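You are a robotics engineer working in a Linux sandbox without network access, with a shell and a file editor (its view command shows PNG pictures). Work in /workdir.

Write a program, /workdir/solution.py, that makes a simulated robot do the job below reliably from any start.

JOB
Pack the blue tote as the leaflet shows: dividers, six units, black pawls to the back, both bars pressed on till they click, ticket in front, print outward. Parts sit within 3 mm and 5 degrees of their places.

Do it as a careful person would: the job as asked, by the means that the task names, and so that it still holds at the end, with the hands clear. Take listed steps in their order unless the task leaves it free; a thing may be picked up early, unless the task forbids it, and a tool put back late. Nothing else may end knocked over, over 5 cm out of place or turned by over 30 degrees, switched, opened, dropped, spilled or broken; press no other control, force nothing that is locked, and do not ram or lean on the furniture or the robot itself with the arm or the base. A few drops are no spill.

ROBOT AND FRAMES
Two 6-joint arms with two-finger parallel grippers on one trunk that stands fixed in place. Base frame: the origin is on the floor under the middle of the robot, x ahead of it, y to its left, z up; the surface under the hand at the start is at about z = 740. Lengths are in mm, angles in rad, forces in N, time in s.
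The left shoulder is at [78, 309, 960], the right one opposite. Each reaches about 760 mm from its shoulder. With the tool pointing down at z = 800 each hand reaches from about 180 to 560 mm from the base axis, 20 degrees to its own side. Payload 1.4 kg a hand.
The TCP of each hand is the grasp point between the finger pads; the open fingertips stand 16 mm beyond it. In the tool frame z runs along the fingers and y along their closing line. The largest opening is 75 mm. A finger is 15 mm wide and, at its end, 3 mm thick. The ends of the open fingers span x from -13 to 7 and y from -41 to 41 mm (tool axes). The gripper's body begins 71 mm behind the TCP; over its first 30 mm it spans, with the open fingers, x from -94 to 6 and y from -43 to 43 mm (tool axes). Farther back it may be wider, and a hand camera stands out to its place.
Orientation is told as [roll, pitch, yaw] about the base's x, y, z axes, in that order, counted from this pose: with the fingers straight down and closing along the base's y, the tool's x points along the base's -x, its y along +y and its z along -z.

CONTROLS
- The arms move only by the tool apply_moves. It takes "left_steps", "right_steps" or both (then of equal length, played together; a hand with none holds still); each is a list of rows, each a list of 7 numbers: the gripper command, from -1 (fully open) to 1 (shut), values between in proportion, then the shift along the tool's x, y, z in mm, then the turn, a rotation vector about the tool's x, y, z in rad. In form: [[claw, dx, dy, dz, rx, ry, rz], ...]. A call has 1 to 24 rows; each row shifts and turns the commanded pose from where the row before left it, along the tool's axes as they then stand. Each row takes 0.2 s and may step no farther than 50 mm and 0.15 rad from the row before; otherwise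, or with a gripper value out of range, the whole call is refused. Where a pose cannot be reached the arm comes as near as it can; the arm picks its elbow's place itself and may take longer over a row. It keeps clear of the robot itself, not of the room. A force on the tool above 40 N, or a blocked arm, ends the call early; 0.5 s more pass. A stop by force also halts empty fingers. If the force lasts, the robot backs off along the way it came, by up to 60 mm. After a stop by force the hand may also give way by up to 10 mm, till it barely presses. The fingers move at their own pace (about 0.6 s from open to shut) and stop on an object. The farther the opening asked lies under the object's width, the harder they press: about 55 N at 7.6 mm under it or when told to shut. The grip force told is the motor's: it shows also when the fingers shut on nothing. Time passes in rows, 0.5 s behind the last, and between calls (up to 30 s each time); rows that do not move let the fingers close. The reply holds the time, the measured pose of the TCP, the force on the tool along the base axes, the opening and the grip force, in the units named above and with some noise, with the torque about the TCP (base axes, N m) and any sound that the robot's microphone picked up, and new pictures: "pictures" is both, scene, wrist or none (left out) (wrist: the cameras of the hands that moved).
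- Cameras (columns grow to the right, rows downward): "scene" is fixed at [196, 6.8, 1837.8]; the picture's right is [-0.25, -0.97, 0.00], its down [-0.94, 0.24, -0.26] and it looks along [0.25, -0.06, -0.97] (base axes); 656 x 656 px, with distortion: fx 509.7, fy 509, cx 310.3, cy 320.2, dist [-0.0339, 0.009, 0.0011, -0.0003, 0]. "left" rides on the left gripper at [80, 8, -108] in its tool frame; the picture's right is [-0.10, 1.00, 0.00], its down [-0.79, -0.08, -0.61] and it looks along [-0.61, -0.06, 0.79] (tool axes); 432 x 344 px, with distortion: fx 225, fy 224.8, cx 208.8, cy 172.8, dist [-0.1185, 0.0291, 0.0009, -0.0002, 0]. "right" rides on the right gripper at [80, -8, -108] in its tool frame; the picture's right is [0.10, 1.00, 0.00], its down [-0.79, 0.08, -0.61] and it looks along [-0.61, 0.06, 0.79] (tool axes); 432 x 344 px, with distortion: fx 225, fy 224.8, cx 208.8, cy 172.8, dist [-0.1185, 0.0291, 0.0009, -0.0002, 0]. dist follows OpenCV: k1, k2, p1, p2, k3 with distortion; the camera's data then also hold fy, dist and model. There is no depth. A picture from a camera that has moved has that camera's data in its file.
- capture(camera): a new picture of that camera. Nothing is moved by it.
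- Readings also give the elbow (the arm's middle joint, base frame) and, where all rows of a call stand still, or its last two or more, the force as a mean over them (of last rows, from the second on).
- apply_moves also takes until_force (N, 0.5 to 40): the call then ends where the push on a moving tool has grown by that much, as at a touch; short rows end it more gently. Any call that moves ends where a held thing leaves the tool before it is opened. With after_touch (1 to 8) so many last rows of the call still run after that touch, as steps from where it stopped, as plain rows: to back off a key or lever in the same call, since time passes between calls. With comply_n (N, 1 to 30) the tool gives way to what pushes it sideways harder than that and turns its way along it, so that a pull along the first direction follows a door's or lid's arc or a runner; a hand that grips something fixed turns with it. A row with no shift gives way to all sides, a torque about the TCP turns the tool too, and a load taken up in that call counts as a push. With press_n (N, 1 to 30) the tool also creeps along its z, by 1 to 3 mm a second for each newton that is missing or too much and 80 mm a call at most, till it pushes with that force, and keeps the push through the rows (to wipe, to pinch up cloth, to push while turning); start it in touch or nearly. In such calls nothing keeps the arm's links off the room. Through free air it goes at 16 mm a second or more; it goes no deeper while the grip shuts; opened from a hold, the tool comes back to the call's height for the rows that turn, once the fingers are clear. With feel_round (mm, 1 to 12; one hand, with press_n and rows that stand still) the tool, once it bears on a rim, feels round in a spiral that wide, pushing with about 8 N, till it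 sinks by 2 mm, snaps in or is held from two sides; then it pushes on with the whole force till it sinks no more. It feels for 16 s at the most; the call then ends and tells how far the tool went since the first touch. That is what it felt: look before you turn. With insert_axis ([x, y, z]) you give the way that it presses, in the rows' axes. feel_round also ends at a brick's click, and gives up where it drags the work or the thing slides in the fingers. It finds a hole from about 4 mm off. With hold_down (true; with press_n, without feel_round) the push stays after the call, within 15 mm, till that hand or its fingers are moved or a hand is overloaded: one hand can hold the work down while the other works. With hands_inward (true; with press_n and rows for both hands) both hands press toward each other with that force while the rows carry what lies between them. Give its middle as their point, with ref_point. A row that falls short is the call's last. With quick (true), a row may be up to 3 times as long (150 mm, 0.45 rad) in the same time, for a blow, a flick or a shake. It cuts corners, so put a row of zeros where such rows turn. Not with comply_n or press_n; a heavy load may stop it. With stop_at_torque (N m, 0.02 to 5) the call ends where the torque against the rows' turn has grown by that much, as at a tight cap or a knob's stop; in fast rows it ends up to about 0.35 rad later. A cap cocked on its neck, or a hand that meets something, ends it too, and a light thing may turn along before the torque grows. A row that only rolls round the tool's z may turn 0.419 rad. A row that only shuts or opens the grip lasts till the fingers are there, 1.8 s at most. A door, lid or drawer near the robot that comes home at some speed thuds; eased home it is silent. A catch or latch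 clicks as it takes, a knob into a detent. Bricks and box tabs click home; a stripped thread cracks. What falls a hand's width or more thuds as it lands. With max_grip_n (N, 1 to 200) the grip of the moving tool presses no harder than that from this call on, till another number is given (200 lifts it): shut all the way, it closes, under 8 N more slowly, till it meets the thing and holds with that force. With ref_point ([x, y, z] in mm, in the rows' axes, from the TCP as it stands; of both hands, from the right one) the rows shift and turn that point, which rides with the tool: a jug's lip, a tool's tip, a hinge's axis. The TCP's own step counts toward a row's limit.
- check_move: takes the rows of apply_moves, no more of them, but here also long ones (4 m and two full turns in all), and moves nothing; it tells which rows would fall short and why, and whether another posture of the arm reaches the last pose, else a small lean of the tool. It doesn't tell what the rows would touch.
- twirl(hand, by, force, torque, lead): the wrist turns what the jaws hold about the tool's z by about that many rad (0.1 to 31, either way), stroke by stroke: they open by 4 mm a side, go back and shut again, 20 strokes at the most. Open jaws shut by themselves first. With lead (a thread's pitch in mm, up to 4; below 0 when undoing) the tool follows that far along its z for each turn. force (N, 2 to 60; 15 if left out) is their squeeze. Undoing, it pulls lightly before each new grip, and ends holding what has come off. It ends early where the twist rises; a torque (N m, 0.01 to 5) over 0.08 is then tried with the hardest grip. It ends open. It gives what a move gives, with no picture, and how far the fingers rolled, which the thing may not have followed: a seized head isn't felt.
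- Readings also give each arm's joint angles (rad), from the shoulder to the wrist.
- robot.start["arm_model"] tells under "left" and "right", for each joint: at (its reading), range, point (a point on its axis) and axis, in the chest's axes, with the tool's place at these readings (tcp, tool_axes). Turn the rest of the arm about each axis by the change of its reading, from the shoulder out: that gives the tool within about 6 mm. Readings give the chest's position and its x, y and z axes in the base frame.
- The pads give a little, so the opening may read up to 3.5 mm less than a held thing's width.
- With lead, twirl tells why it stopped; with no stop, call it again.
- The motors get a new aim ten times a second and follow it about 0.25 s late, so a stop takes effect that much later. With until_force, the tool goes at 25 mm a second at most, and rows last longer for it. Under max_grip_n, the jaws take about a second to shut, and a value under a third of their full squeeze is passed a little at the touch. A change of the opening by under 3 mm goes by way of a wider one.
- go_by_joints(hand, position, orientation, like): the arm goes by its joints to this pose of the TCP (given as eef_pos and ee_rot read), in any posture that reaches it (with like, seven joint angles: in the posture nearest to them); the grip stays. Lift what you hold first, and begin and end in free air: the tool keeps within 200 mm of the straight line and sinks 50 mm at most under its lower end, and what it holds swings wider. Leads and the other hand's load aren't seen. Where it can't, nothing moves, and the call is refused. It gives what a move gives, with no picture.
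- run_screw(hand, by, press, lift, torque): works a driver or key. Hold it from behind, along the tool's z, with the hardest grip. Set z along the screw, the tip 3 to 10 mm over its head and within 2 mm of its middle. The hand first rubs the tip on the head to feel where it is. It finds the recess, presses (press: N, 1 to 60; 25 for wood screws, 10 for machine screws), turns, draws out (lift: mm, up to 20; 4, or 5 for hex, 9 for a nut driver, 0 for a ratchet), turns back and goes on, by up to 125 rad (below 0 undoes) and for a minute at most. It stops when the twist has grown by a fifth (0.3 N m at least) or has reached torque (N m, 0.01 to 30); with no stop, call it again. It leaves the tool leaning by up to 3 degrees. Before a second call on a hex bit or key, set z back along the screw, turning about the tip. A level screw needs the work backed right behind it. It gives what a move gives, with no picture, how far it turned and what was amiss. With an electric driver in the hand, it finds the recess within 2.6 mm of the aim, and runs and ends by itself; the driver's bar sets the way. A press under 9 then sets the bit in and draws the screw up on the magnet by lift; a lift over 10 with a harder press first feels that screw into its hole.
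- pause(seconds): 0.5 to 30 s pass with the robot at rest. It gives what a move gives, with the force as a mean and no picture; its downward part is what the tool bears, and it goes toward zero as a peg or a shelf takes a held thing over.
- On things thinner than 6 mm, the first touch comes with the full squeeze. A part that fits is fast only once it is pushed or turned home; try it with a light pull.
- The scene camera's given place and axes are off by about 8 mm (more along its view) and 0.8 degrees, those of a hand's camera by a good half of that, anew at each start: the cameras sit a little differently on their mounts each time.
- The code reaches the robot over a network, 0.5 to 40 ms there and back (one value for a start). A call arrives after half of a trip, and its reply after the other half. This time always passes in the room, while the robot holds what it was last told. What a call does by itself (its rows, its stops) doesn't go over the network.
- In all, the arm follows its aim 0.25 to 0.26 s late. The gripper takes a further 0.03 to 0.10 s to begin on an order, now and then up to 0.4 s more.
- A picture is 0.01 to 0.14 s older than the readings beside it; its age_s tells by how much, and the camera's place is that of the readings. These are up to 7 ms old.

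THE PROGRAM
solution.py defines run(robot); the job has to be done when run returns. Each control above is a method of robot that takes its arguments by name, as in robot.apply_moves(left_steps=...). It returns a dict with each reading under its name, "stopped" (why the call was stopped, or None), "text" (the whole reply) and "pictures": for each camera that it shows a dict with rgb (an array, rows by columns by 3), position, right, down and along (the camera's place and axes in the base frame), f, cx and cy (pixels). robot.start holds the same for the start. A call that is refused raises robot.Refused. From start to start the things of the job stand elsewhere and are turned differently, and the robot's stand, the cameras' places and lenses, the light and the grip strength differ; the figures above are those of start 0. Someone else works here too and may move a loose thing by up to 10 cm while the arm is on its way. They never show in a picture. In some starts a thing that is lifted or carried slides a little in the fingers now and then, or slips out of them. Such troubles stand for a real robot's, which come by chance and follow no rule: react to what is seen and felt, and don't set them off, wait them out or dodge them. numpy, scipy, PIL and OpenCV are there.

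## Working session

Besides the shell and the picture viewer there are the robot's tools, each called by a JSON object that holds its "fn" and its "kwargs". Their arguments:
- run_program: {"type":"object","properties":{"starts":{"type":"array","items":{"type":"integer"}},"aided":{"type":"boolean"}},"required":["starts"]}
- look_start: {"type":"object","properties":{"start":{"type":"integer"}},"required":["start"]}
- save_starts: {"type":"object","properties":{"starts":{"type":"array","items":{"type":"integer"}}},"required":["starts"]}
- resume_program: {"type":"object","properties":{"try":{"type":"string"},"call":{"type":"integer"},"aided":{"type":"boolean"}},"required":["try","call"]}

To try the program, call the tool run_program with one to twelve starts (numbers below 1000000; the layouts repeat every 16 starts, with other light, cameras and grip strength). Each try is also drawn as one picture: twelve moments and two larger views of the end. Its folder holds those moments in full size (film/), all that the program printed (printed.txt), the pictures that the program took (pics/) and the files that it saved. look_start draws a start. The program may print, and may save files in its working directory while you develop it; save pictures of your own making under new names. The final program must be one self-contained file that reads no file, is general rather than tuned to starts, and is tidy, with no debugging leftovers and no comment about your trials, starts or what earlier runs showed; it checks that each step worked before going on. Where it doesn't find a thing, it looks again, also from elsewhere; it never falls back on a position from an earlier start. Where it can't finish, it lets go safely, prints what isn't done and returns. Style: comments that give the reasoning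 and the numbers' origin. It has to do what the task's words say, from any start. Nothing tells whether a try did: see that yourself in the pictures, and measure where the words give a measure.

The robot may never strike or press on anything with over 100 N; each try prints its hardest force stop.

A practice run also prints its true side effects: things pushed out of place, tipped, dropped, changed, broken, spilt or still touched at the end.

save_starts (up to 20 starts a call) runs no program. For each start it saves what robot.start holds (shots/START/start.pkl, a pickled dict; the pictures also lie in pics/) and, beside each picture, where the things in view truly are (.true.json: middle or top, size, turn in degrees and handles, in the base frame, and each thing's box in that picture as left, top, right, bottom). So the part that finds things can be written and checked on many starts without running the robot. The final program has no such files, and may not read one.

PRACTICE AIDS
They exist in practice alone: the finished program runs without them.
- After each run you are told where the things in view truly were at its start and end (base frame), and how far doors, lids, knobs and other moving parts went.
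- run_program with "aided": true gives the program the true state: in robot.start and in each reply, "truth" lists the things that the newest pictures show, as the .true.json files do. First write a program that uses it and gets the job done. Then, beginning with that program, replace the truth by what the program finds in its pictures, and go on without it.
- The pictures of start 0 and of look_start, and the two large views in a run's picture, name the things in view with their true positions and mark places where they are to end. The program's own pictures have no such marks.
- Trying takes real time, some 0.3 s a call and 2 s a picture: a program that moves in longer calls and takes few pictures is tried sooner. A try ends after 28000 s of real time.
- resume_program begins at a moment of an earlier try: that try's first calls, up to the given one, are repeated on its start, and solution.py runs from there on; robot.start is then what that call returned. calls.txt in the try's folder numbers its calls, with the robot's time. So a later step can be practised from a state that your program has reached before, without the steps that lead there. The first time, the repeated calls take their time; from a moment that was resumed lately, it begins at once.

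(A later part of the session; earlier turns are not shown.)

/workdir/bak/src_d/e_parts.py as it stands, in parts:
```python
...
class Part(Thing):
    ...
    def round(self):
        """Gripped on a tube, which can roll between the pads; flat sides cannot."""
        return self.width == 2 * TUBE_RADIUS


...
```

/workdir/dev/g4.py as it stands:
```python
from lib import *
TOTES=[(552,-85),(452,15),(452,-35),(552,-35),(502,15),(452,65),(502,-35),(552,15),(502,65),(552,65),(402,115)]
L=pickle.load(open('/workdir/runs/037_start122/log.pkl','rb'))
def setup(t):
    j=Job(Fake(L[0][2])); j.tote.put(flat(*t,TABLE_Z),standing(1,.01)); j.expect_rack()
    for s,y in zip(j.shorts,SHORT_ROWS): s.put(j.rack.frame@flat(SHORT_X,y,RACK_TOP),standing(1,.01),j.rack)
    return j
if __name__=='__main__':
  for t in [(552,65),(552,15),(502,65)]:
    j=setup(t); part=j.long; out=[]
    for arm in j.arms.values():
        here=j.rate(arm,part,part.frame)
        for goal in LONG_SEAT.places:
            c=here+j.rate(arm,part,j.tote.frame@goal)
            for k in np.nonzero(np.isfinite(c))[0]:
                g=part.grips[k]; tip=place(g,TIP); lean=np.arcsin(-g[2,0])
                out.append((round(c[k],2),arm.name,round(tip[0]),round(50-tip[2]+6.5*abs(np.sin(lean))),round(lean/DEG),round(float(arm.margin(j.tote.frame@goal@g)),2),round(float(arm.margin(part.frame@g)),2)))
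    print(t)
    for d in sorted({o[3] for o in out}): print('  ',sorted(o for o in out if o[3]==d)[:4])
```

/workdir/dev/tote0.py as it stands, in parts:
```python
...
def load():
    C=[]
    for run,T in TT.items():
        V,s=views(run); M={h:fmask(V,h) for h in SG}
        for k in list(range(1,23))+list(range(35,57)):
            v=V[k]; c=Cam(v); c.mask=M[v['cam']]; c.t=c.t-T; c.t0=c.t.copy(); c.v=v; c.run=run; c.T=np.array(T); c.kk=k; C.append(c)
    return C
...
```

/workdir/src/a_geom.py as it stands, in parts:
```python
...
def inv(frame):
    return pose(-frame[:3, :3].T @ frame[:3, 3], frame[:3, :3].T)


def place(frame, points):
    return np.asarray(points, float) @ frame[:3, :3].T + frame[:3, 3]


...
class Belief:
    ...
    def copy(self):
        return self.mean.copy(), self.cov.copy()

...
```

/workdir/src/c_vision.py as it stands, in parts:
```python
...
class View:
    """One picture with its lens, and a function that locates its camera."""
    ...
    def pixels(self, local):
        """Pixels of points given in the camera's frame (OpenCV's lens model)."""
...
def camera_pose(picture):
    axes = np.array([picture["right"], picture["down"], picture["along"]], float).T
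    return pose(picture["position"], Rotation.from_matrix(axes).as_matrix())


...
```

```bash
cd /workdir; awk -F'[][ ]' '$2>=495 && $2<=545' runs/040_start141/log.txt | cut -c1-170 | grep -v "^.*move right" ; sed -n 1,135p src/a_geom.py
```

```text
[495 889s]   land 3 err [0.6 0.2 1. ] F [-1.2 -0.8  1.5] 
[496 890s]   push 8 [ 1.4  2.3 10.5]
[497 892s]   robot: heard: snap
[497 892s]   push 12 [-0.7 -0.9 15.7]
[500 896s] PICK right ticket [ 274.2 -104.4] 90 tip [ 0.   0.  55.7] lean 15
[505 904s] see#207 True ticket:0.95 tote:0.85 rack:1.00 doubt 3.2 [-0.1  0.1  0.1] r[0.  0.1 0. ]
[508 908s] see#208 True ticket:0.95 tote:0.92 rack:1.00 doubt 1.3 [0.6 0.8 0.2] r[ 0.1 -0.  -0.1]
[509 910s]   aim True in 0: 1.1 -> [ 1.1  0.7 -0.   0.2 -0.2 -0.1]
[510 912s]   land 0 err [-1.3 -0.8 -0.2] F [-0.2 -0.8 -0.6] 
[512 916s]   width 0.6
[513 921s]   robot: left hand out of reach, approached as far as the arm can: row 21 (row 21: the arm would meet the robot's body; short by 4.0 mm and 0.017 rad)
[513 921s] TROUBLE the left arm did not get there: None
[515 926s]   robot: left hand out of reach, approached as far as the arm can: row 14 (row 14: the arm would meet the robot's body; short by 5.0 mm and 0.07 rad)
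[515 926s] TROUBLE the left arm did not get there: None
[517 929s]   robot: left hand out of reach, approached as far as the arm can: row 7 (row 7: the arm would meet the robot's body; short by 7.0 mm and 0.035 rad)
[517 929s] TROUBLE the left arm did not get there: None
[524 937s] see#209 False tote:0.03 doubt 1.1 [0. 0. 0.] r[-0. -0.  0.]
[524 937s] see#210 True tote:1.00 doubt 1.7 [0.2 0.1 0.1] r[ 0.  -0.  -0.1]
[524 937s] see#211 False tote:0.05 doubt 4.5 [0. 0. 0.] r[-0. -0.  0.]
[524 937s] see#212 True tote:1.00 doubt 7.6 [ 0.2  0.3 -0. ] r[-0.  -0.  -0.1]
[524 937s] see#213 False tote:0.03 doubt 1.1 [0. 0. 0.] r[-0. -0.  0.]
[524 937s] see#214 True tote:1.00 doubt 1.7 [0.2 0.1 0.1] r[ 0.  -0.  -0.1]
[524 937s] see#215 True ticket:0.93 doubt 2.7 [-0.1 -4.6 -4. ] r[-0.7  0.  -0. ]
[524 937s] see#216 True ticket:0.61 doubt 1.1 [0.1 0.2 0.1] r[0.  0.1 0.2]
[524 937s]   load True [-112.3   11.8   97.9] r[ 10.9 -12.6  89.6] inhand [ 5.4 -0.1  0.9 -0.2  0.7 -0.2]
[527 941s] see#217 False tote:0.04 doubt 1.1 [ 0. -0. -0.] r[ 0.  0. -0.]
[527 941s] see#218 True tote:0.98 doubt 1.5 [0.1 0.3 0.3] r[ 0.1 -0.  -0. ]
[527 941s] see#219 False tote:0.05 doubt 4.7 [ 0. -0. -0.] r[ 0.  0. -0.]
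[527 941s] see#220 True tote:0.98 doubt 10.2 [0.  1.3 0.1] r[ 0.  -0.  -0.2]
[527 941s] see#221 False tote:0.04 doubt 1.1 [ 0. -0. -0.] r[ 0.  0. -0.]
[527 941s] see#222 True tote:0.98 doubt 1.5 [0.1 0.3 0.3] r[ 0.1 -0.  -0. ]
[527 941s] see#223 True ticket:0.71 doubt 1.0 [ 0.  -0.5 -0.5] r[-0.3 -0.   0. ]
[527 941s] see#224 False ticket:0.51 doubt 0.5 [ 0. -0.  0.] r[ 0.  0. -0.]
[527 941s] see#225 True ticket:0.70 doubt 7.5 [ 0.1 -0.8 -0.6] r[-0.5 -0.   0. ]
[527 941s] see#226 True ticket:0.65 doubt 0.8 [0.5 0.4 0.3] r[ 0.  -0.4  0.2]
[527 941s]   load True [-112.9   13.    56.9] r[ 10.5 -12.6  90.8] inhand [ 6.  -0.6  0.9  0.   1.2 -0.5]
[533 962s]   lowered True -5 [-1.4 -3.3 -3.7 -1.5 -3.3 -2.7] F [1.7 1.7 3.4]
[535 962s] see#227 False tote:0.04 doubt 1.1 [ 0. -0. -0.] r[-0.  0. -0.]
[535 962s] see#228 True tote:0.74 doubt 2.4 [-0.2  0.9  0.3] r[ 0.1 -0.   0.1]
[535 962s] see#229 False tote:0.05 doubt 4.7 [ 0. -0. -0.] r[-0.  0. -0.]
[535 962s] see#230 True tote:0.89 doubt 14.4 [ 2.   2.8 -0. ] r[-0.   0.   0.8]
[535 962s] see#231 False tote:0.04 doubt 1.1 [ 0. -0. -0.] r[-0.  0. -0.]
[535 962s] see#232 True tote:0.74 doubt 2.4 [-0.2  0.9  0.3] r[ 0.1 -0.   0.1]
[535 962s] see#233 False ticket:0.22 doubt 1.3 [ 0. -0.  0.] r[-0.  0. -0.]
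[535 962s] see#234 True ticket:0.74 doubt 0.5 [-0.  -0.3  0.5] r[-0.1 -0.1  0. ]
[535 962s] see#235 False ticket:0.27 doubt 6.9 [ 0. -0.  0.] r[-0.  0. -0.]
[535 962s] see#236 False ticket:0.57 doubt 2.3 [ 0. -0.  0.] r[-0.  0. -0.]
[535 962s] see#237 False ticket:0.22 doubt 1.3 [ 0. -0.  0.] r[-0.  0. -0.]
[535 962s] see#238 True ticket:0.74 doubt 0.5 [-0.  -0.3  0.5] r[-0.1 -0.1  0. ]
[535 962s]   load True [-108.6   -3.1   11.8] r[-0.4  0.8 89.7] inhand [ 6.3 -0.6  0.3  0.1  1.3 -0.6]
[540 970s] see#239 False tote:0.06 doubt 1.2 [ 0. -0. -0.] r[ 0.  0. -0.]
[540 970s] see#240 True tote:0.93 doubt 1.6 [-0.8 -0.2 -0.3] r[-0.1  0.   0. ]
[540 970s] see#241 False tote:0.07 doubt 4.7 [ 0. -0. -0.] r[ 0.  0. -0.]
[540 970s] see#242 True tote:0.93 doubt 8.8 [-1.  -0.4 -0.2] r[-0.1  0.   0. ]
[540 970s] see#243 False tote:0.06 doubt 1.2 [ 0. -0. -0.] r[ 0.  0. -0.]
[540 970s] see#244 True tote:0.93 doubt 1.6 [-0.8 -0.2 -0.3] r[-0.1  0.   0. ]
[540 970s] see#245 False ticket:0.36 doubt 1.6 [ 0. -0.  0.] r[ 0. -0. -0.]
[540 970s] see#246 True ticket:0.56 doubt 2.7 [-0.   0.1  0.1] r[-0.1 -0.2 -0. ]
[540 970s] INSERTED True
[540 970s] TRUTH ticket [297.0, 116.0, 791.0] -90.0 0 [754.0, 828.0] tote ([405.0, 115.0], -90.0) | est [-107.7    0.    14.1] r[-0.2 -0.1 90. ]
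[540 970s] DONE
[542 988s] real 1914.442714214325 cpu 144.665964645
"""Packs the blue tote: long divider, two short ones, six units, two bars, ticket.

The arms' readings are off by degrees and their joints stick, while the slots leave about a
millimetre. So one Kalman filter holds the errors of arms and cameras together with the poses of
all things, and every picture updates it by fitting the things' edges. Each part is looked at
before it is gripped, in the hand over its place, and again after it is let go; a step that has
not worked is repeated from what is then seen. Lengths are in mm, angles in rad.
"""

import collections
import contextlib
import functools
import itertools

import cv2
import numpy as np
from scipy.ndimage import gaussian_filter1d, maximum_filter1d
from scipy.spatial import ConvexHull
from scipy.spatial.transform import Rotation

# ----------------------------------------------------------------------------
# Poses (4 x 4 matrices, mm) and the arms' kinematics
# ----------------------------------------------------------------------------

DEG = np.pi / 180
DOWN = np.diag([-1.0, 1.0, -1.0])  # the tool's axes at roll = pitch = yaw = 0
UP = np.array([0.0, 0.0, 1.0])
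SIDE = {"left": 1, "right": -1}


def rot(vector):
    return cv2.Rodrigues(np.array(vector, float))[0]


def rotvec(matrix):
    return Rotation.from_matrix(matrix).as_rotvec()


def pose(position=(0, 0, 0), axes=None):
    out = np.eye(4)
    out[:3, 3] = position
    if axes is not None:
        out[:3, :3] = axes
    return out


def flat(x, y, z, yaw=0.0):
    return pose((x, y, z), rot((0, 0, yaw)))


def inv(frame):
    return pose(-frame[:3, :3].T @ frame[:3, 3], frame[:3, :3].T)


def place(frame, points):
    return np.asarray(points, float) @ frame[:3, :3].T + frame[:3, 3]


def shifted(frame, shift):
    return pose(frame[:3, 3] + shift, frame[:3, :3])


def yaw_of(frame):
    return np.arctan2(frame[1, 0], frame[0, 0])


def wrap(angle):
    return (angle + np.pi) % (2 * np.pi) - np.pi


def unit_vectors(vectors):
    return vectors / (np.linalg.norm(vectors, axis=-1, keepdims=True) + 1e-12)


def hand_axes(yaw, lean=0.0):
    """Tool axes with a level closing line; a positive lean points the fingers ahead."""
    return rot((0, 0, yaw)) @ rot((0, -lean, 0)) @ DOWN


# Link sizes: robot.start["arm_model"] turned back to all readings zero.
UPPER_ARM = 264.0
FOREARM = np.hypot(60.0, 245.0)
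FOREARM_BEND = np.arctan2(60.0, 245.0)
WRIST_LINK = 74.0
WRIST_IN_TOOL = np.array([-44.0, 0.0, -166.3])  # where the last two axes cross
JOINT_LOW = np.array([-2.58, -1.535, 0.035, -1.535, 0.035, -2.059])
JOINT_HIGH = np.array([3.01, 2.059, 3.054, 1.535, 3.106, 2.059])
# A straight elbow (0.24) spans 516 mm. At 0.52 the span is 511 mm, and the
# command can still lead the joint by its friction.
ELBOW_LOW = 0.52


def shoulder(side):
    return np.array([60.0, 300.0 * side, 960.0])


def forward(side, joints):
    """The tool's pose, and a point on and the direction of each joint's axis."""
    steps = [(0, 0, 0), (20, 0, 0), (0, 0, UPPER_ARM), (-60, 0, 245), (0, 0, WRIST_LINK), (0, 0, 0)]
    local = [(0, 0, -side), (0, 1, 0), (0, 1, 0), (0, 1, 0), (-side, 0, 0), (0, 1, 0)]
    at, axes = shoulder(side), np.eye(3)
    points, directions = np.zeros((6, 3)), np.zeros((6, 3))
    for k in range(6):
        at = at + axes @ steps[k]
        points[k], directions[k] = at, axes @ local[k]
        axes = axes @ rot(np.multiply(local[k], joints[k]))
    axes = axes @ np.array([[1, 0, 0], [0, 0, -side], [0, side, 0]])
    return pose(at - axes @ WRIST_IN_TOOL, axes), points, directions


def inverse(side, tool):
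    """Joint angles with the elbow up, for one pose or an array of them. Beyond reach the
    elbow's angle falls below its range."""
    wrist = tool[..., :3, :3] @ WRIST_IN_TOOL + tool[..., :3, 3] - shoulder(side)
    swing = np.arctan2(wrist[..., 1], wrist[..., 0])
    out = np.stack([np.cos(swing), np.sin(swing), 0 * swing], -1)
    x, z = tool[..., :3, 0], tool[..., :3, 2]
    aside = np.arcsin(np.clip(z[..., 1] * out[..., 0] - z[..., 0] * out[..., 1], -1, 1))
    pitch = np.arctan2((z * out).sum(-1), z[..., 2]) % (2 * np.pi)
    ahead = (wrist * out).sum(-1) - 20 - WRIST_LINK * np.sin(pitch)
    above = wrist[..., 2] - WRIST_LINK * np.cos(pitch)
    cosine = (ahead**2 + above**2 - UPPER_ARM**2 - FOREARM**2) / (2 * UPPER_ARM * FOREARM)
    bend = np.arccos(np.clip(cosine, -1, 1))
    lift = np.arctan2(ahead, above) - np.arctan2(
        FOREARM * np.sin(bend), UPPER_ARM + FOREARM * np.cos(bend))
    elbow = bend + FOREARM_BEND
    level = np.cos(pitch)[..., None] * out - np.sin(pitch)[..., None] * UP
    roll = np.arctan2((np.cross(level, x) * z).sum(-1), (level * x).sum(-1))
    return np.stack([-side * swing, lift, elbow - np.maximum(cosine - 1, 0), pitch - lift - elbow,
                     np.pi / 2 + side * aside, -side * roll], -1)


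def joint_margin(joints):
    """How far the joints stay inside the range used here (rad; below 0: outside).
```

View /workdir/runs/040_start141/film.png

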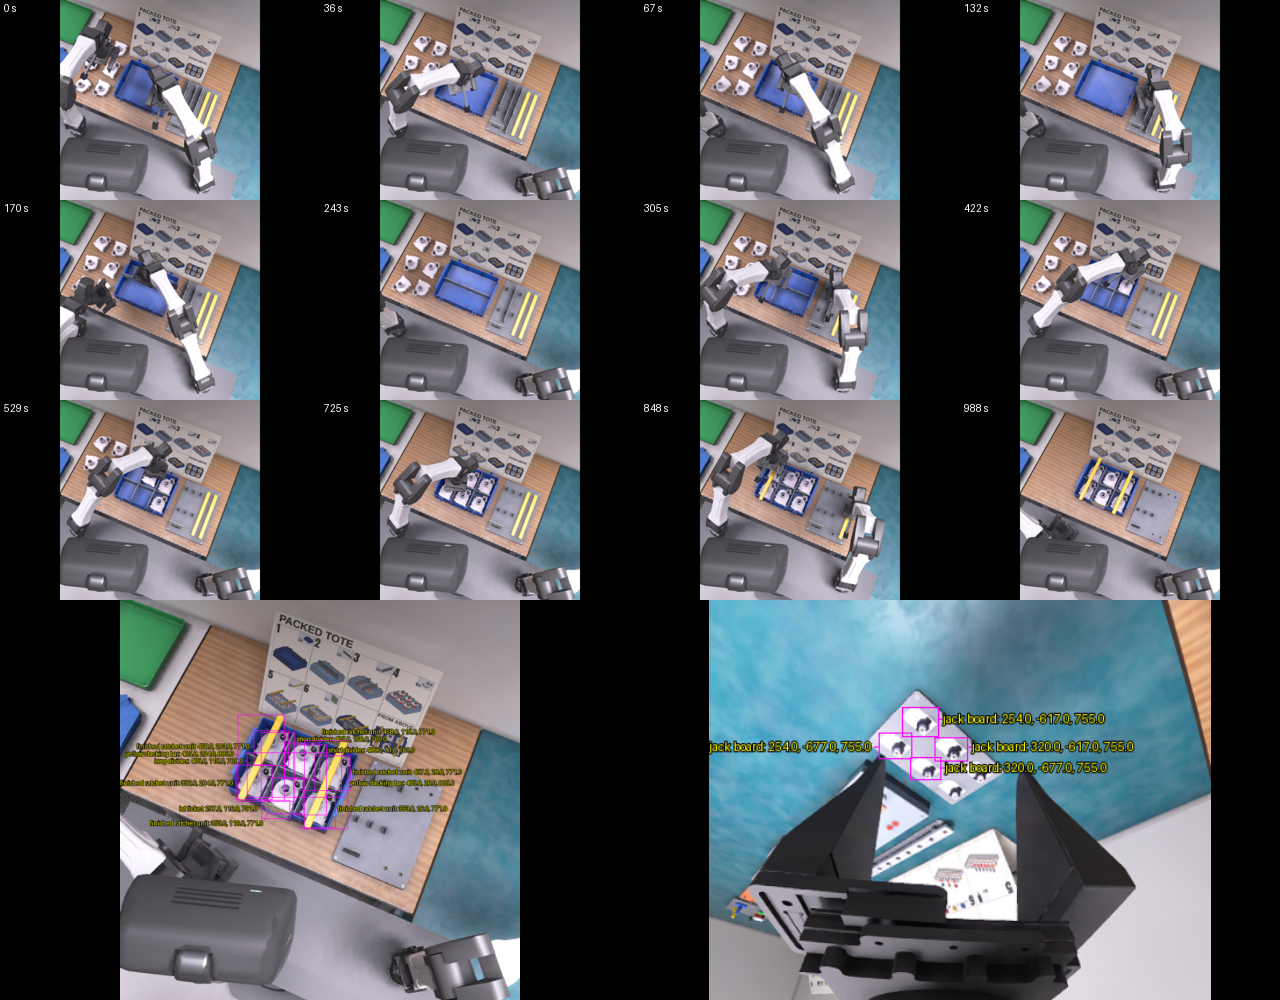

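View /workdir/runs/040_start141/ov/209.jpg

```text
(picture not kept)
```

```bash
cd /workdir; cat dev/lib.py | head -60; cat dev/g5.py | head -30; ls shots | head -30 | tr '\n' ' '; ls shots/13
```

```text
import os,glob
os.environ.setdefault('OMP_NUM_THREADS','1'); os.environ.setdefault('OPENBLAS_NUM_THREADS','1')
import pickle,time
for _f in sorted(glob.glob('/workdir/src/[a-z]_*.py')): exec(compile(open(_f).read(),_f,'exec'))
np.set_printoptions(precision=2,suppress=True,linewidth=170)
from data import views,sheet,grid
def overlay(view,sc=2,flip=True):
    e=view.fit.edges; im=cv2.resize(view.image.astype(np.uint8),None,fx=sc,fy=sc,interpolation=cv2.INTER_CUBIC)
    for p,g,m,n in zip(e.pixels,getattr(view.fit,'good',[]),getattr(view.fit,'miss',[]),e.normal):
        cv2.circle(im,tuple(int(round(x)) for x in (p+.5)*sc-.5),1,(0,255,0) if g else (255,0,0),-1)
    return im[::-1,::-1] if flip and im.shape[0]!=im.shape[1] else im
def shots(run):
    L=pickle.load(open(f'/workdir/runs/{run}/log.pkl','rb')); out=[]; note=None; last=L[0][2]
    for n,k,r in L:
        if n=='note': note=k
        elif n=='capture':
            p=dict(r['pictures'][k['camera']]); p.update(note); p['last']=last; out.append(p)
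        else: last=r
    return out,L[0][2]
class Fake:
    def __init__(s,start): s.start=start
def up(p): return p['rgb'][::-1,::-1]
def replay(run):
    """job with robot=None-like; yields (camera, view) while feeding the replies"""
    L=pickle.load(open(glob.glob(f'/workdir/runs/{run}*')[0]+'/log.pkl','rb'))
    return L
def feed(j,L):
    for n,k,r in L[1:]:
        if n=='note': continue
        if n=='capture':
            c=k['camera']; p=r['pictures'][c]
            yield c,(j.arms[c].view(p) if c!='scene' else View(p,lambda p=p:j.belief.frame(np.eye(4),None,camera_pose(p),j.scene_error)))
        else:
            for a in j.arms.values(): a.read(r)
from g4 import *
def why(j,arm,part,frame):
    tools=frame@part.grips
    m1,m2=arm.margin(tools),arm.margin(pose(RISE*UP)@tools)
    others=[(t.shape,t.frame) for t in j.located([part])]
    rel=Relief(frame[:3,3],others+[(part.shape,frame)])
    f=rel.clears(tools,arm.outline(part.opening,(1,-1)),3,2); p=rel.clears(tools,arm.outline(0,(0,)),8,8)
    return np.where(m1<.02,'r',np.where(m2<.02,'u',np.where(~f,'f',np.where(~p,'p','.'))))
j=setup((552,65)); part=j.long
for arm in (j.right,j.left):
  for name,frame in (('rack',part.frame),('A',j.tote.frame@LONG_SEAT.places[0]),('B',j.tote.frame@LONG_SEAT.places[1])):
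    w=why(j,arm,part,frame); T={}
    for g,c in zip(part.grips,w):
        tip=place(g,TIP); lean=np.arcsin(-g[2,0]); yaw=int(g[1,1]<0)
        T[(yaw,round(50-tip[2]+6.5*abs(np.sin(lean))),round(lean/DEG),round(tip[0]))]=c
    for yaw in (0,1):
      rows=[]
      for lean in range(20,61,5):
        rows.append(f'{lean:3d} '+'  '.join(''.join(T.get((yaw,d,lean,x),' ') for x in range(-110,111,10)) for d in (22,16,11)))
      if any('.' in r for r in rows): print(arm.name,name,yaw); print('\n'.join(rows))
0 1 10 100 101 102 103 104 105 106 107 108 109 11 110 111 112 113 114 115 116 117 118 119 12 13 14 15 2 3 pics
start.pkl
```

```bash
cd /workdir/dev; cat g4.py; sed -n 1,60p ../src/c_vision.py
```

```text
from lib import *
TOTES=[(552,-85),(452,15),(452,-35),(552,-35),(502,15),(452,65),(502,-35),(552,15),(502,65),(552,65),(402,115)]
L=pickle.load(open('/workdir/runs/037_start122/log.pkl','rb'))
def setup(t):
    j=Job(Fake(L[0][2])); j.tote.put(flat(*t,TABLE_Z),standing(1,.01)); j.expect_rack()
    for s,y in zip(j.shorts,SHORT_ROWS): s.put(j.rack.frame@flat(SHORT_X,y,RACK_TOP),standing(1,.01),j.rack)
    return j
if __name__=='__main__':
  for t in [(552,65),(552,15),(502,65)]:
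    j=setup(t); part=j.long; out=[]
    for arm in j.arms.values():
        here=j.rate(arm,part,part.frame)
        for goal in LONG_SEAT.places:
            c=here+j.rate(arm,part,j.tote.frame@goal)
            for k in np.nonzero(np.isfinite(c))[0]:
                g=part.grips[k]; tip=place(g,TIP); lean=np.arcsin(-g[2,0])
                out.append((round(c[k],2),arm.name,round(tip[0]),round(50-tip[2]+6.5*abs(np.sin(lean))),round(lean/DEG),round(float(arm.margin(j.tote.frame@goal@g)),2),round(float(arm.margin(part.frame@g)),2)))
    print(t)
    for d in sorted({o[3] for o in out}): print('  ',sorted(o for o in out if o[3]==d)[:4])


# ----------------------------------------------------------------------------
# Seeing: fit the shapes' edges to a picture and update the belief
# ----------------------------------------------------------------------------


class Thing:
    """A rigid thing that stands in the room or rides with a carrier: a hand or the tote."""

    def __init__(self, belief, name, shape):
        self.belief, self.name, self.shape = belief, name, shape
        self.block = belief.add(np.zeros(6))
        self.carrier, self.nominal = None, None

    def put(self, frame, sigmas, carrier=None):
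        """Forget the pose and start from frame, given in the room. The sigmas (mm and rad)
        count along the carrier's axes."""
        self.carrier = carrier
        self.nominal = inv(carrier.locate()[0]) @ frame if carrier else frame
        self.belief.reset(self.block, np.array(sigmas, float))

    def unsettle(self, sigmas):
        """It may have shifted and turned by so much: in a hand, about the fingertips."""
        lever = self.nominal[:3, 3] - (0, 0, 8) if isinstance(self.carrier, Arm) else np.zeros(3)
        spread = np.diag(np.array(sigmas, float))
        spread[:3, 3:] = np.cross(spread[3:, 3:], lever).T
        self.belief.cov[self.block, self.block] += spread @ spread.T

    def locate(self):
        parent, motion = self.carrier.locate() if self.carrier else (np.eye(4), None)
        return self.belief.frame(parent, motion, self.nominal, self.block)

    @property
    def frame(self):
        return self.locate()[0]


class View:
    """One picture with its lens, and a function that locates its camera."""

    hands = None  # (shape, frame) of the hands' parts, once the arms have moved on

    def __init__(self, picture, locate):
        self.image = picture["rgb"].astype(np.float32)
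        self.focal = np.array([picture["f"], picture.get("fy", picture["f"])])
        self.centre = np.array([picture["cx"], picture["cy"]])
        self.dist = np.array(picture.get("dist", np.zeros(5)), float)
        self.locate = locate

    def pixels(self, local):
        """Pixels of points given in the camera's frame (OpenCV's lens model)."""
        x, y = np.moveaxis(local[..., :2] / np.maximum(local[..., 2:], 1e-3), -1, 0)
        k1, k2, p1, p2, k3 = self.dist
        r = np.minimum(x * x + y * y, 4.0)
        gain = 1 + r * (k1 + r * (k2 + r * k3))
        bent = [x * gain + 2 * p1 * x * y + p2 * (r + 2 * x * x),
                y * gain + 2 * p2 * x * y + p1 * (r + 2 * y * y)]
        return np.stack(bent, -1) * self.focal + self.centre
```

```bash
cd /workdir; cat src/f_find.py
```

```text
# ----------------------------------------------------------------------------
# Finding the things
# ----------------------------------------------------------------------------

BENCH_MIDDLE = np.array([500.0, 0.0])  # of what both arms reach
RACK_VIEWS = [(-30, 0, 0), (10, 80, 10), (10, 35, 10)]


def standing(shift, turn):
    """Sigmas of a thing that stands on something level."""
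    return np.array([shift, shift, 0.3, 0.002, 0.002, turn])


class Survey(Bench):
    def __init__(self, robot):
        super().__init__(robot)
        self.tote, self.rack = self.add(Thing, "tote", tote_shape()), self.add(Thing, "rack", rack_shape())
        self.surroundings = self.add(Thing, "surroundings", surroundings_shape())
        self.long = self.add(Strip, "long divider", divider_shape(LONG), (22, 16, 11))
        self.shorts = [self.add(Strip, "short divider", divider_shape(SHORT), (22, 16, 11)) for _ in range(2)]
        self.units = [self.add(Unit) for _ in range(6)]
        self.bars = [self.add(Strip, "bar", bar_shape(), (9.5,)) for _ in range(2)]
        self.ticket = self.add(Strip, "ticket", ticket_shape(), (20,))
        self.surveyed = self.tote_lost = False
        for name, arm in self.arms.items():  # the fingers show how each camera sits on its hand
            self.see([arm.view(robot.start["pictures"][name])], arm.parts)

    def survey(self):
        overview = self.find_tote()
        self.expect_rack()
        rack_seen = self.see([overview], self.bars, [self.tote])  # the yellow bars give it roughly
        self.calibrate(self.left)
        self.surroundings.put(self.station(), np.zeros(6))
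        if not rack_seen:
            self.expect_rack()
        self.find_units()
        self.park(self.left)
        self.calibrate(self.right)
        self.find_shorts()
        self.surveyed = True

    def looks(self, centre):
        """Views of the bench round centre, from ever other places. The scene camera's comes
        first, unless it stands so low that the things hide each other."""
        if self.robot.start["pictures"]["scene"]["along"][2] < -0.7:
            for arm in sorted(self.arms.values(), key=lambda arm: -arm.side * arm.tool[1, 3]):
                self.park(arm)
            yield self.picture()
        for x, y, yaw in ((0, 0, 0), (110, 0, 20), (-110, 0, -20), (0, 200, 0), (0, -200, 0), (0, 0, 60)):
            target = np.r_[centre[:2] + (x, y), TABLE_Z + 20]
            arm = self.left if target[1] > -50 else self.right
            view = self.view_from(arm, target, yaw * arm.side * DEG, 360, 5 * DEG)
            if view:
                if self.tote.nominal is not None:
                    self.see([view], [], [self.tote])
                yield view

    def find_tote(self):
        for view in self.looks(BENCH_MIDDLE):
            for likeness, frame in sweep(view, self.tote.shape, TABLE_Z, BENCH_MIDDLE, 280,
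                                         np.arange(-24, 25, 6) * DEG)[:2]:
                before, nominal = self.belief.copy(), self.tote.nominal
                self.tote.put(frame, standing(25, 0.05))
                if likeness > 0.25 and self.see([view], [self.tote]):
                    return view
                self.belief.restore(before)
                self.tote.nominal = nominal
        raise Trouble("the tote was not found")

    def station(self):
        """Rack and leaflet belong to the packing station, as the tote's place does."""
        return flat(*self.tote.frame[:2, 3], TABLE_Z)

    def expect_rack(self):
        self.surroundings.put(self.station(), np.zeros(6))
        self.rack.put(shifted(self.station(), (*RACK_FROM_TOTE, 0)), standing(15, 0.02))
        on_rack = [(self.long, 0, LONG_ROW, RACK_TOP, 0), (self.ticket, *TICKET_CLIP, RACK_TOP, np.pi / 2)]
        on_rack += [(bar, 0, row, RACK_TOP, 0) for bar, row in zip(self.bars, BAR_ROWS)]
        for thing, *at in on_rack:
            thing.put(self.rack.frame @ flat(*at), standing(3, 0.015), self.rack)

    def calibrate(self, arm):
        """Views of the tote in unlike postures tell how the arm departs from its readings."""
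        good = 0
        for yaw, lean, distance in ((0, 10, 290), (-55, 15, 260), (45, 15, 260), (0, 35, 260),
                                    (-30, 0, 300), (20, 25, 300), (-80, 20, 260)):
            target = place(self.tote.frame, (-20, 30 * arm.side, 40))
            view = self.view_from(arm, target, yaw * arm.side * DEG, distance, lean * DEG)
            if view and self.see([view], [self.tote], accept=0.65):
                self.see([view], arm.parts)
                good += 1
            if good == 4:
                return
        if good < 2:
            raise Trouble(f"the {arm.name} hand's camera does not find the tote")

    def rack_views(self):
        """A view along the dividers tells their rows, those from the side how far along they
        stand. One that misses the rack is taken again when the others have shown more."""
        views, riders = {}, [thing for thing in self.located() if thing.carrier is self.rack]
        for x, yaw, lean in RACK_VIEWS * 2:
            view = yaw not in views and self.view_from(
                self.right, place(self.rack.frame, (x, 45, 50)), yaw * DEG, 250, lean * DEG)
            if view:
                self.rack.unsettle(standing(2, 0.004))
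                if self.see([view], [self.rack], [self.tote, *riders]):
                    views[yaw] = self.freeze(view, self.rack)
                else:
                    self.rack.unsettle(standing(12, 0.02))
        if not views:
            raise Trouble("the rack was not found")
        return list(views.values())

    def find_shorts(self):
        """A short divider may stand anywhere between the long one's row and the rack's edge. If one
        is missed, the other may have been mistaken too."""
        shorts = [short for short in self.shorts if short.nominal is None or short.carrier is self.rack]
        for short in shorts:
            short.nominal = None
        views = self.rack_views()
        places = [self.rack.frame @ flat(SHORT_X - 8, y, RACK_TOP) for y in np.arange(16, 100, 7)]
        for short in shorts + shorts[:-1]:  # the first once more, as the second hides it
            self.choose(views, short, places, [12, 4, 0.3, 0.004, 0.002, 0.035], self.rack)

    def choose(self, views, thing, frames, sigmas, carrier=None):
        """Of several guesses, keep the one that ends best on the views' edges, but not on those
        of another thing."""
        before, ends = self.belief.copy(), []
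        for frame in frames:
            thing.put(frame, sigmas, carrier)
            if all(self.stands_alone(thing) and self.see(views, [thing], accept=0.5) for _ in range(2)):
                ends.append((self.fit.rating, thing.nominal, self.belief.copy()))
            self.belief.restore(before)
        _, thing.nominal, state = max(ends, key=lambda end: end[0], default=(0, None, before))
        self.belief.restore(state)
        return bool(ends)

    def stands_alone(self, thing):
        """Tested a little off its middle, where dividers cross."""
        return self.gap(place(thing.frame, [thing.shape.high * (0.2, 0, 1) - 2 * UP]), [thing]) > 6

    def find_units(self, centre=None):
        """Give each unit that is not located one of the likely places."""
        lost = [unit for unit in self.units if unit.nominal is None]
        shape = self.units[0].shape
        centre = place(self.tote.frame, (50, 290, 0)) if centre is None else centre
        for view in self.looks(centre):
            for likeness, frame in sweep(view, shape, TABLE_Z, centre, 280, np.arange(8) * 45 * DEG):
                if lost and likeness > 0.45 and self.gap(place(frame, [(0, 0, 45)]), [self.surroundings]) > 30:
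                    for likeness, frame in sweep(view, shape, TABLE_Z, frame[:3, 3], 14, np.arange(24) * 15 * DEG)[:1]:
                        lost[0].put(frame, standing(4, 0.12))
                        if likeness > 0.62:
                            self.see([view], lost[:1])
                            lost.pop(0).unsettle(standing(2, 0.03))
                        else:
                            lost[0].nominal = None
            if not lost:
                return
        raise Trouble("a unit was not found")

    def find_lost(self):
        """Find whatever is not located: at first, everything."""
        if not self.surveyed:
            self.survey()
        if self.tote_lost:
            self.find_tote()
        for part in self.things:
            if part.nominal is None:
                self.search(part)
                part.just_found = True

    def close_views(self, target, helpers):
        """Views of a place from two or three sides, each pinned down by the tote and the helpers."""
        arm, views = self.left if target[1] > self.tote.frame[1, 3] - 50 else self.right, []
        for yaw in (10, -65, 50):
            view = self.view_from(arm, target, yaw * arm.side * DEG, 270, 5 * DEG)
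            if view:
                arm.distrust_joints()
                self.see([view], [], [self.tote, *helpers])
                views.append(self.freeze(view, self.tote))
        return views

    def search(self, part):
        """Look where it was last seen, on what lies under that, and where it was taken from, for it
        may have slipped back; then on the whole bench for a unit, and on the rack for a strip."""
        last, home = part.last_seen, [part.taken_from] if part.taken_from is not None else []
        if last is not None:
            under = [flat(*last[:2, 3], z, yaw_of(last)) for z in (TABLE_Z, TABLE_Z + FLOOR) if z < last[2, 3] - 2]
            if self.look_for(part, [last, *under, *home]):
                return
        if part in self.units:
            self.find_units(last[:3, 3])
        elif part in self.shorts:
            self.find_shorts()
        elif home:
            self.look_for(part, home)
        if part.nominal is None:
            raise Trouble(f"the {part.name} was not found")

    def look_for(self, part, frames):
        views = self.close_views(place(frames[0], (part.shape.low + part.shape.high) / 2), [self.rack])
        return self.choose(views, part, frames, [5, 5, 1, 0.02, 0.02, 0.05])
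```

```bash
cd /workdir/dev; cat > body.py <<'E'
from lib import *
import sys
B=eval(sys.argv[1]); ims=[]
for s in map(int,sys.argv[2:]):
    p=pickle.load(open(f'/workdir/shots/{s}/start.pkl','rb'))['pictures']['scene']; v=View(p,None); C=camera_pose(p)
    im=cv2.resize(p['rgb'],None,fx=1,fy=1).copy()
    for xs,ys,zs in B:
        c=np.array(list(itertools.product(xs,ys,zs)),float)
        for a,b in itertools.combinations(range(8),2):
            if (c[a]!=c[b]).sum()==1:
                q=place(inv(C),np.linspace(c[a],c[b],30)); q=v.pixels(q[q[:,2]>50])
                if len(q): cv2.polylines(im,[q.astype(np.int32)],False,(255,0,0),1)
    ims.append(im)
cv2.imwrite('/workdir/v/body.png',np.concatenate(ims,1)[...,::-1])
E
python - <<'E'
import pickle,glob,numpy as np
for f in sorted(glob.glob('/workdir/shots/*/start.pkl')):
    p=pickle.load(open(f,'rb'))['pictures']['scene']; print(f.split('/')[-2],np.round(p['position']).astype(int).tolist(),np.round(p['along'],1).tolist(),end='; ')
E
```

```text
0 [196, 7, 1838] [0.2, -0.1, -1.0]; 1 [151, 333, 1766] [0.2, -0.3, -0.9]; 10 [228, 188, 1807] [0.2, -0.1, -1.0]; 100 [193, 29, 1834] [0.2, -0.0, -1.0]; 101 [-273, 788, 2236] [0.4, -0.4, -0.8]; 102 [206, -157, 1819] [0.2, 0.1, -1.0]; 103 [219, -12, 1845] [0.2, 0.0, -1.0]; 104 [28, 203, 2144] [0.3, -0.1, -1.0]; 105 [134, -418, 1718] [0.3, 0.4, -0.9]; 106 [84, 317, 2108] [0.2, -0.2, -0.9]; 107 [138, 158, 1812] [0.3, -0.2, -0.9]; 108 [161, -146, 1800] [0.2, 0.2, -1.0]; 109 [110, -117, 1771] [0.2, 0.2, -0.9]; 11 [266, -286, 1796] [0.2, 0.3, -0.9]; 110 [158, -183, 1830] [0.2, 0.2, -1.0]; 111 [95, 6, 1809] [0.3, -0.0, -1.0]; 112 [147, -35, 1827] [0.3, 0.0, -1.0]; 113 [51, -113, 1786] [0.3, 0.2, -0.9]; 114 [154, -325, 1783] [0.2, 0.3, -0.9]; 115 [129, -1220, 1256] [0.3, 0.9, -0.3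]; 116 [-372, 852, 2151] [0.5, -0.5, -0.7]; 117 [163, -14, 1783] [0.2, 0.1, -1.0]; 118 [-191, 727, 2250] [0.4, -0.4, -0.8]; 119 [202, -54, 1846] [0.2, 0.1, -1.0]; 12 [26, 166, 1780] [0.3, -0.1, -0.9]; 13 [-22, 186, 1767] [0.4, -0.1, -0.9]; 14 [215, -199, 1839] [0.2, 0.2, -1.0]; 15 [205, 7, 1842] [0.2, 0.0, -1.0]; 2 [23, -351, 2076] [0.3, 0.3, -0.9]; 3 [96, -214, 2122] [0.3, 0.2, -0.9]; 4 [193, -774, 1216] [0.3, 0.9, -0.4]; 5 [17, -3, 2158] [0.3, -0.0, -1.0]; 6 [64, -112, 1799] [0.3, 0.1, -0.9]; 7 [239, 107, 1848] [0.2, -0.1, -1.0]; 8 [207, -78, 1812] [0.2, 0.1, -1.0]; 9 [147, -542, 1650] [0.3, 0.5, -0.8]; 
```

```bash
cd /workdir/dev; python body.py "[((-60,130),(-370,370),(880,893)),((-100,60),(-150,150),(893,1250))]" 13 118 115
```

```text
(no output)
```

View /workdir/v/body.png

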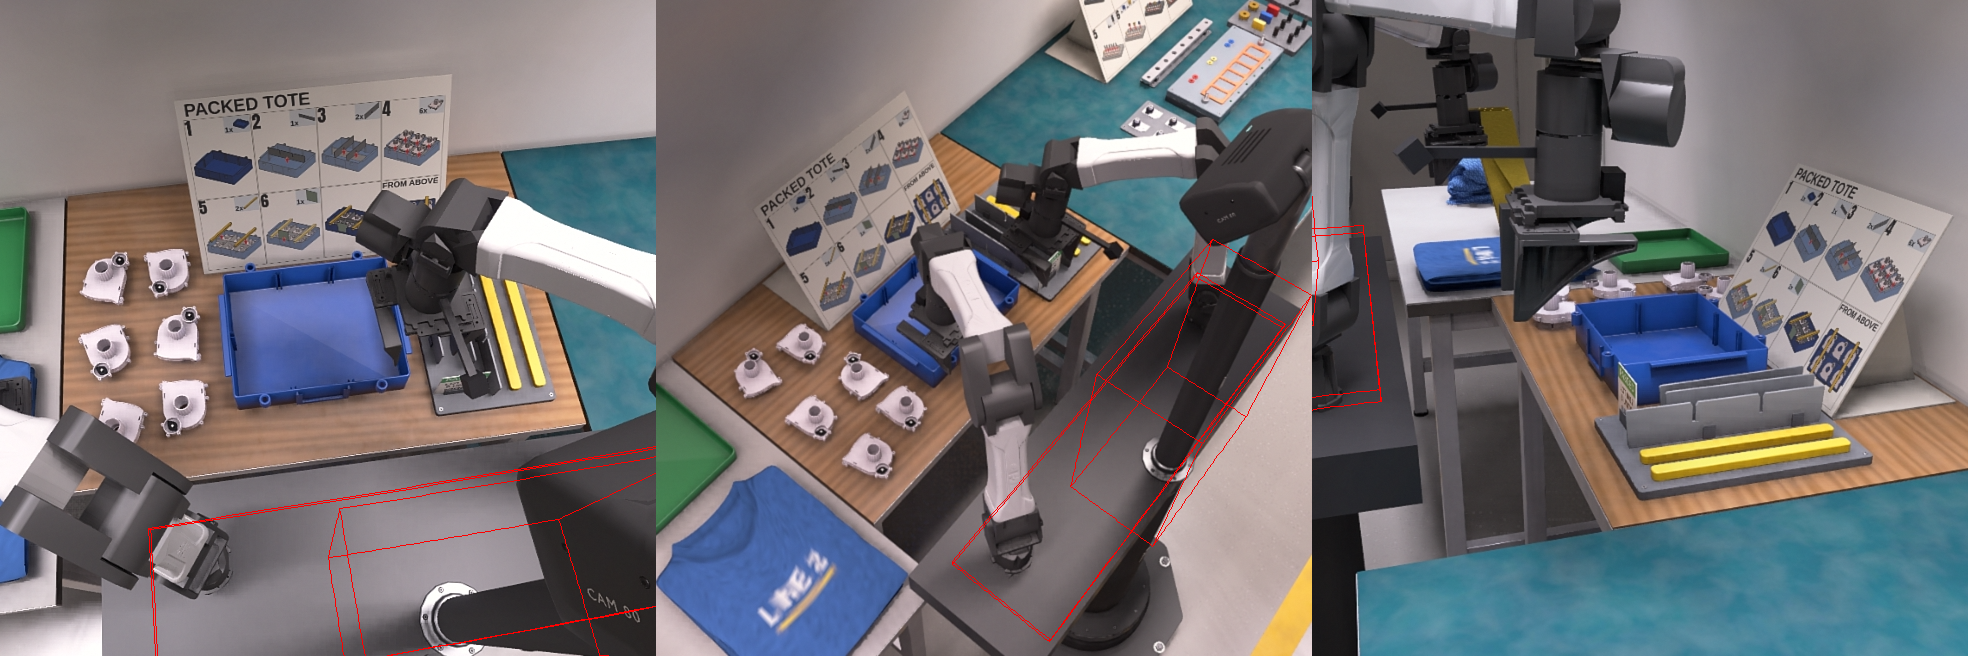

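```bash
cd /workdir/dev; python body.py "[((-100,170),(-430,430),(853,893))]" 13 118 115
```

```text
(no output)
```

View /workdir/v/body.png

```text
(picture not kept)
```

```bash
cd /workdir; sed -n 1,95p src/b_shapes.py; sed -n 235,300p src/b_shapes.py
```

```text
# ----------------------------------------------------------------------------
# Shapes: convex solids for what hides what, and edges to find in pictures
# ----------------------------------------------------------------------------

# Typical colours (RGB) in the cameras' pictures; only their hue and rough brightness count.
COLOURS = {"blue": (50, 90, 190), "grey": (120, 120, 124), "plate": (100, 100, 103),
           "white": (215, 205, 215), "yellow": (235, 200, 70), "black": (45, 45, 45),
           "green": (70, 130, 70), "wood": (180, 130, 100), "other": (150, 145, 145)}
MATERIAL = {name: k for k, name in enumerate(COLOURS)}
RGB = np.array(list(COLOURS.values()), float)


class Shape:
    """A rigid shape in its own frame."""

    def __init__(self):
        self.solids, self.materials, self.corners = [], [], []
        self.points, self.tangents = np.zeros((0, 3)), np.zeros((0, 3))
        self.weights, self.edge_ids = np.zeros(0), np.zeros(0, int)

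    def hull(self, corners, material):
        corners = np.array(corners, float)
        planes = np.unique(ConvexHull(corners).equations.round(4) + 0.0, axis=0)
        self.solids.append(planes[np.argsort(-planes[:, 2])])  # the top face comes first
        self.materials.append(MATERIAL[material])
        self.corners.append(corners)
        self.planes = np.concatenate(self.solids).astype(np.float32)
        self.firsts = np.cumsum([0] + [len(solid) for solid in self.solids[:-1]])
        self.low = np.concatenate(self.corners).min(0)
        self.high = np.concatenate(self.corners).max(0)

    def box(self, xs, ys, zs, material):
        self.hull(list(itertools.product(xs, ys, zs)), material)

    def prism(self, outline, zs, material):
        self.hull([(x, y, z) for x, y in outline for z in zs], material)

    def cylinder(self, x, y, radius, zs, material):
        self.prism(ring(x, y, radius, 12), zs, material)

    def add_edge(self, points, tangents, weight):
        """Samples on one edge err together, so a long edge counts as about three samples."""
        share = weight * min(1.0, 3 / len(points))
        self.edge_ids = np.r_[self.edge_ids, np.full(len(points), self.edge_ids.max(initial=-1) + 1)]
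        self.points = np.r_[self.points, points]
        self.tangents = np.r_[self.tangents, unit_vectors(tangents)]
        self.weights = np.r_[self.weights, np.full(len(points), share)]

    def line(self, start, end, weight=1.0, spacing=6.0):
        span = np.subtract(end, start, dtype=float)
        count = max(1, round(np.linalg.norm(span) / spacing))
        along = (np.arange(count)[:, None] + 0.5) / count
        self.add_edge(start + along * span, np.tile(span, (count, 1)), weight)

    def curve(self, points, weight=1.0):
        points = np.array(points, float)
        self.add_edge((points[1:] + points[:-1]) / 2, np.diff(points, axis=0), weight)

    def circle(self, x, y, z, radius, weight=1.0, count=16):
        points = np.c_[ring(x, y, radius, count), np.full(count, z)]
        self.add_edge(points, np.roll(points, -1, 0) - np.roll(points, 1, 0), 2 * weight)

    def trace(self, origin, rays):
        """Where each ray first enters the shape (in ray lengths), the material there,
        and whether that is a top face."""
        depth = np.full(len(rays), np.inf)
        material, top = np.zeros(len(rays), int), np.zeros(len(rays), bool)
        slabs = (np.array([self.low, self.high]) - origin)[:, None] / (rays + 1e-9)
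        near = np.nonzero(np.maximum(slabs.min(0).max(1), 0) < slabs.max(0).min(1))[0]
        if len(near):
            slope = rays[near].astype(np.float32) @ self.planes[:, :3].T
            slope[slope == 0] = 1e-9
            reach = -(self.planes[:, :3] @ origin.astype(np.float32) + self.planes[:, 3]) / slope
            enter = np.maximum.reduceat(np.where(slope < 0, reach, -np.inf), self.firsts, 1)
            leave = np.minimum.reduceat(np.where(slope > 0, reach, np.inf), self.firsts, 1)
            enter[(enter >= leave) | (enter < 0)] = np.inf
            first, rows = enter.argmin(1), np.arange(len(near))
            depth[near] = enter[rows, first]
            material[near] = np.array(self.materials)[first]
            top[near] = reach[rows, self.firsts[first]] == enter[rows, first]
        return depth, material, top

    def outline(self):
        """Points on the solids' edges, some 6 mm apart."""
        points = []
        for corners in self.corners:
            pairs = {pair for face in ConvexHull(corners).simplices
                     for pair in itertools.combinations(sorted(face), 2)}
            for a, b in corners[list(pairs)]:
                points.append(np.linspace(a, b, int(np.linalg.norm(b - a) / 6) + 2))
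        points = np.concatenate(points)
        return points[np.unique(np.round(points / 3), axis=0, return_index=True)[1]]
    shape.box((-end, end), (-half, half), (0, TICKET_SIZE), "white")
    shape.box((-end, end), (half, half + 0.05), (band, TICKET_SIZE - 0.3), "green")
    shape.line((-34, half, band), (34, half, band), 1.0, 5)
    for y in (half, -half):
        shape.line((-34, y, TICKET_SIZE), (34, y, TICKET_SIZE), 1.0, 5)
        shape.line((-34, y, 0), (34, y, 0), 0.5, 5)
        for s in (1, -1):
            shape.line((s * end, y, 2), (s * end, y, band - 2), 1.0, 5)
            shape.line((s * end, y, band + 2), (s * end, y, TICKET_SIZE - 2), 0.5, 4)
    return shape


# A bar's frame lies in the middle of its underside, x along it.
BAR_END, BAR_WIDTH, BAR_HEIGHT, PIN_LENGTH = 124.0, 18.0, 12.0, 10.0


def bar_shape():
    shape, half, corner = Shape(), BAR_WIDTH / 2, 5.0
    angles = np.linspace(0, np.pi / 2, 4)
    quarter = np.c_[BAR_END - corner + corner * np.cos(angles), half - corner + corner * np.sin(angles)]
    nose = np.r_[quarter[::-1], quarter * [1, -1]]
    shape.prism(np.r_[nose, -nose], (0, BAR_HEIGHT), "yellow")
    for s in (1, -1):
        shape.cylinder(s * SOCKET_X, 0, 4.0, (-PIN_LENGTH, 0), "yellow")
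        for z, weight in ((BAR_HEIGHT, 1.0), (0.0, 0.3)):
            shape.curve(np.c_[s * nose, np.full(len(nose), z)], weight)
            for t in (1, -1):
                shape.line((t * 3, s * half, z), (t * 116, s * half, z), 0.7 * weight, 7)
    return shape


# The rack's frame lies on the table under the middle of its plate, with the tote's axes.
RACK_TOP, CLIP_TOP = 12.0, 27.0
RACK_FROM_TOTE = (-12.0, -272.5)
LONG_ROW, SHORT_ROWS, BAR_ROWS = 4.5, (80.5, 42.5), (-33.5, -73.5)
SHORT_X, TICKET_CLIP = 35.0, (-112.0, 59.5)


def rack_shape():
    shape, x, y = Shape(), 146.0, 98.0
    shape.box((-x, x), (-y, y), (2.5, RACK_TOP), "plate")
    for s in (1, -1):
        for z, weight in ((RACK_TOP, 1.0), (2.5, 0.4)):
            shape.line((s * x, -90, z), (s * x, 90, z), weight, 8)
            shape.line((-138, s * y, z), (138, s * y, z), weight, 10)
    for row, middle in itertools.product((LONG_ROW, *SHORT_ROWS), (-25, 96)):
        for s in (1, -1):
            shape.box((middle - 8, middle + 8), (row + s * 1.8, row + s * 4), (RACK_TOP, CLIP_TOP), "plate")
    for s in (1, -1):
        shape.box(TICKET_CLIP[0] + s * np.array([1.3, 4]), TICKET_CLIP[1] + np.array([-22.5, 22.5]),
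                  (RACK_TOP, CLIP_TOP), "plate")
    return shape


def surroundings_shape():
    """Only to keep clear of, in the tote's frame: the leaning leaflet with its prop, the
    foot of the wall, and what lies on the benches to each side."""
    shape = Shape()
    for x in range(149, 281, 12):
        shape.box((x, 300), (-285, 175), (0, 2 * (x + 6 - 147)), "other")
    shape.box((335, 400), (-900, 900), (0, 60), "other")
    for ys in ((420, 900), (-900, -435)):
        shape.box((-330, 300), ys, (0, 60), "other")
    return shape
```

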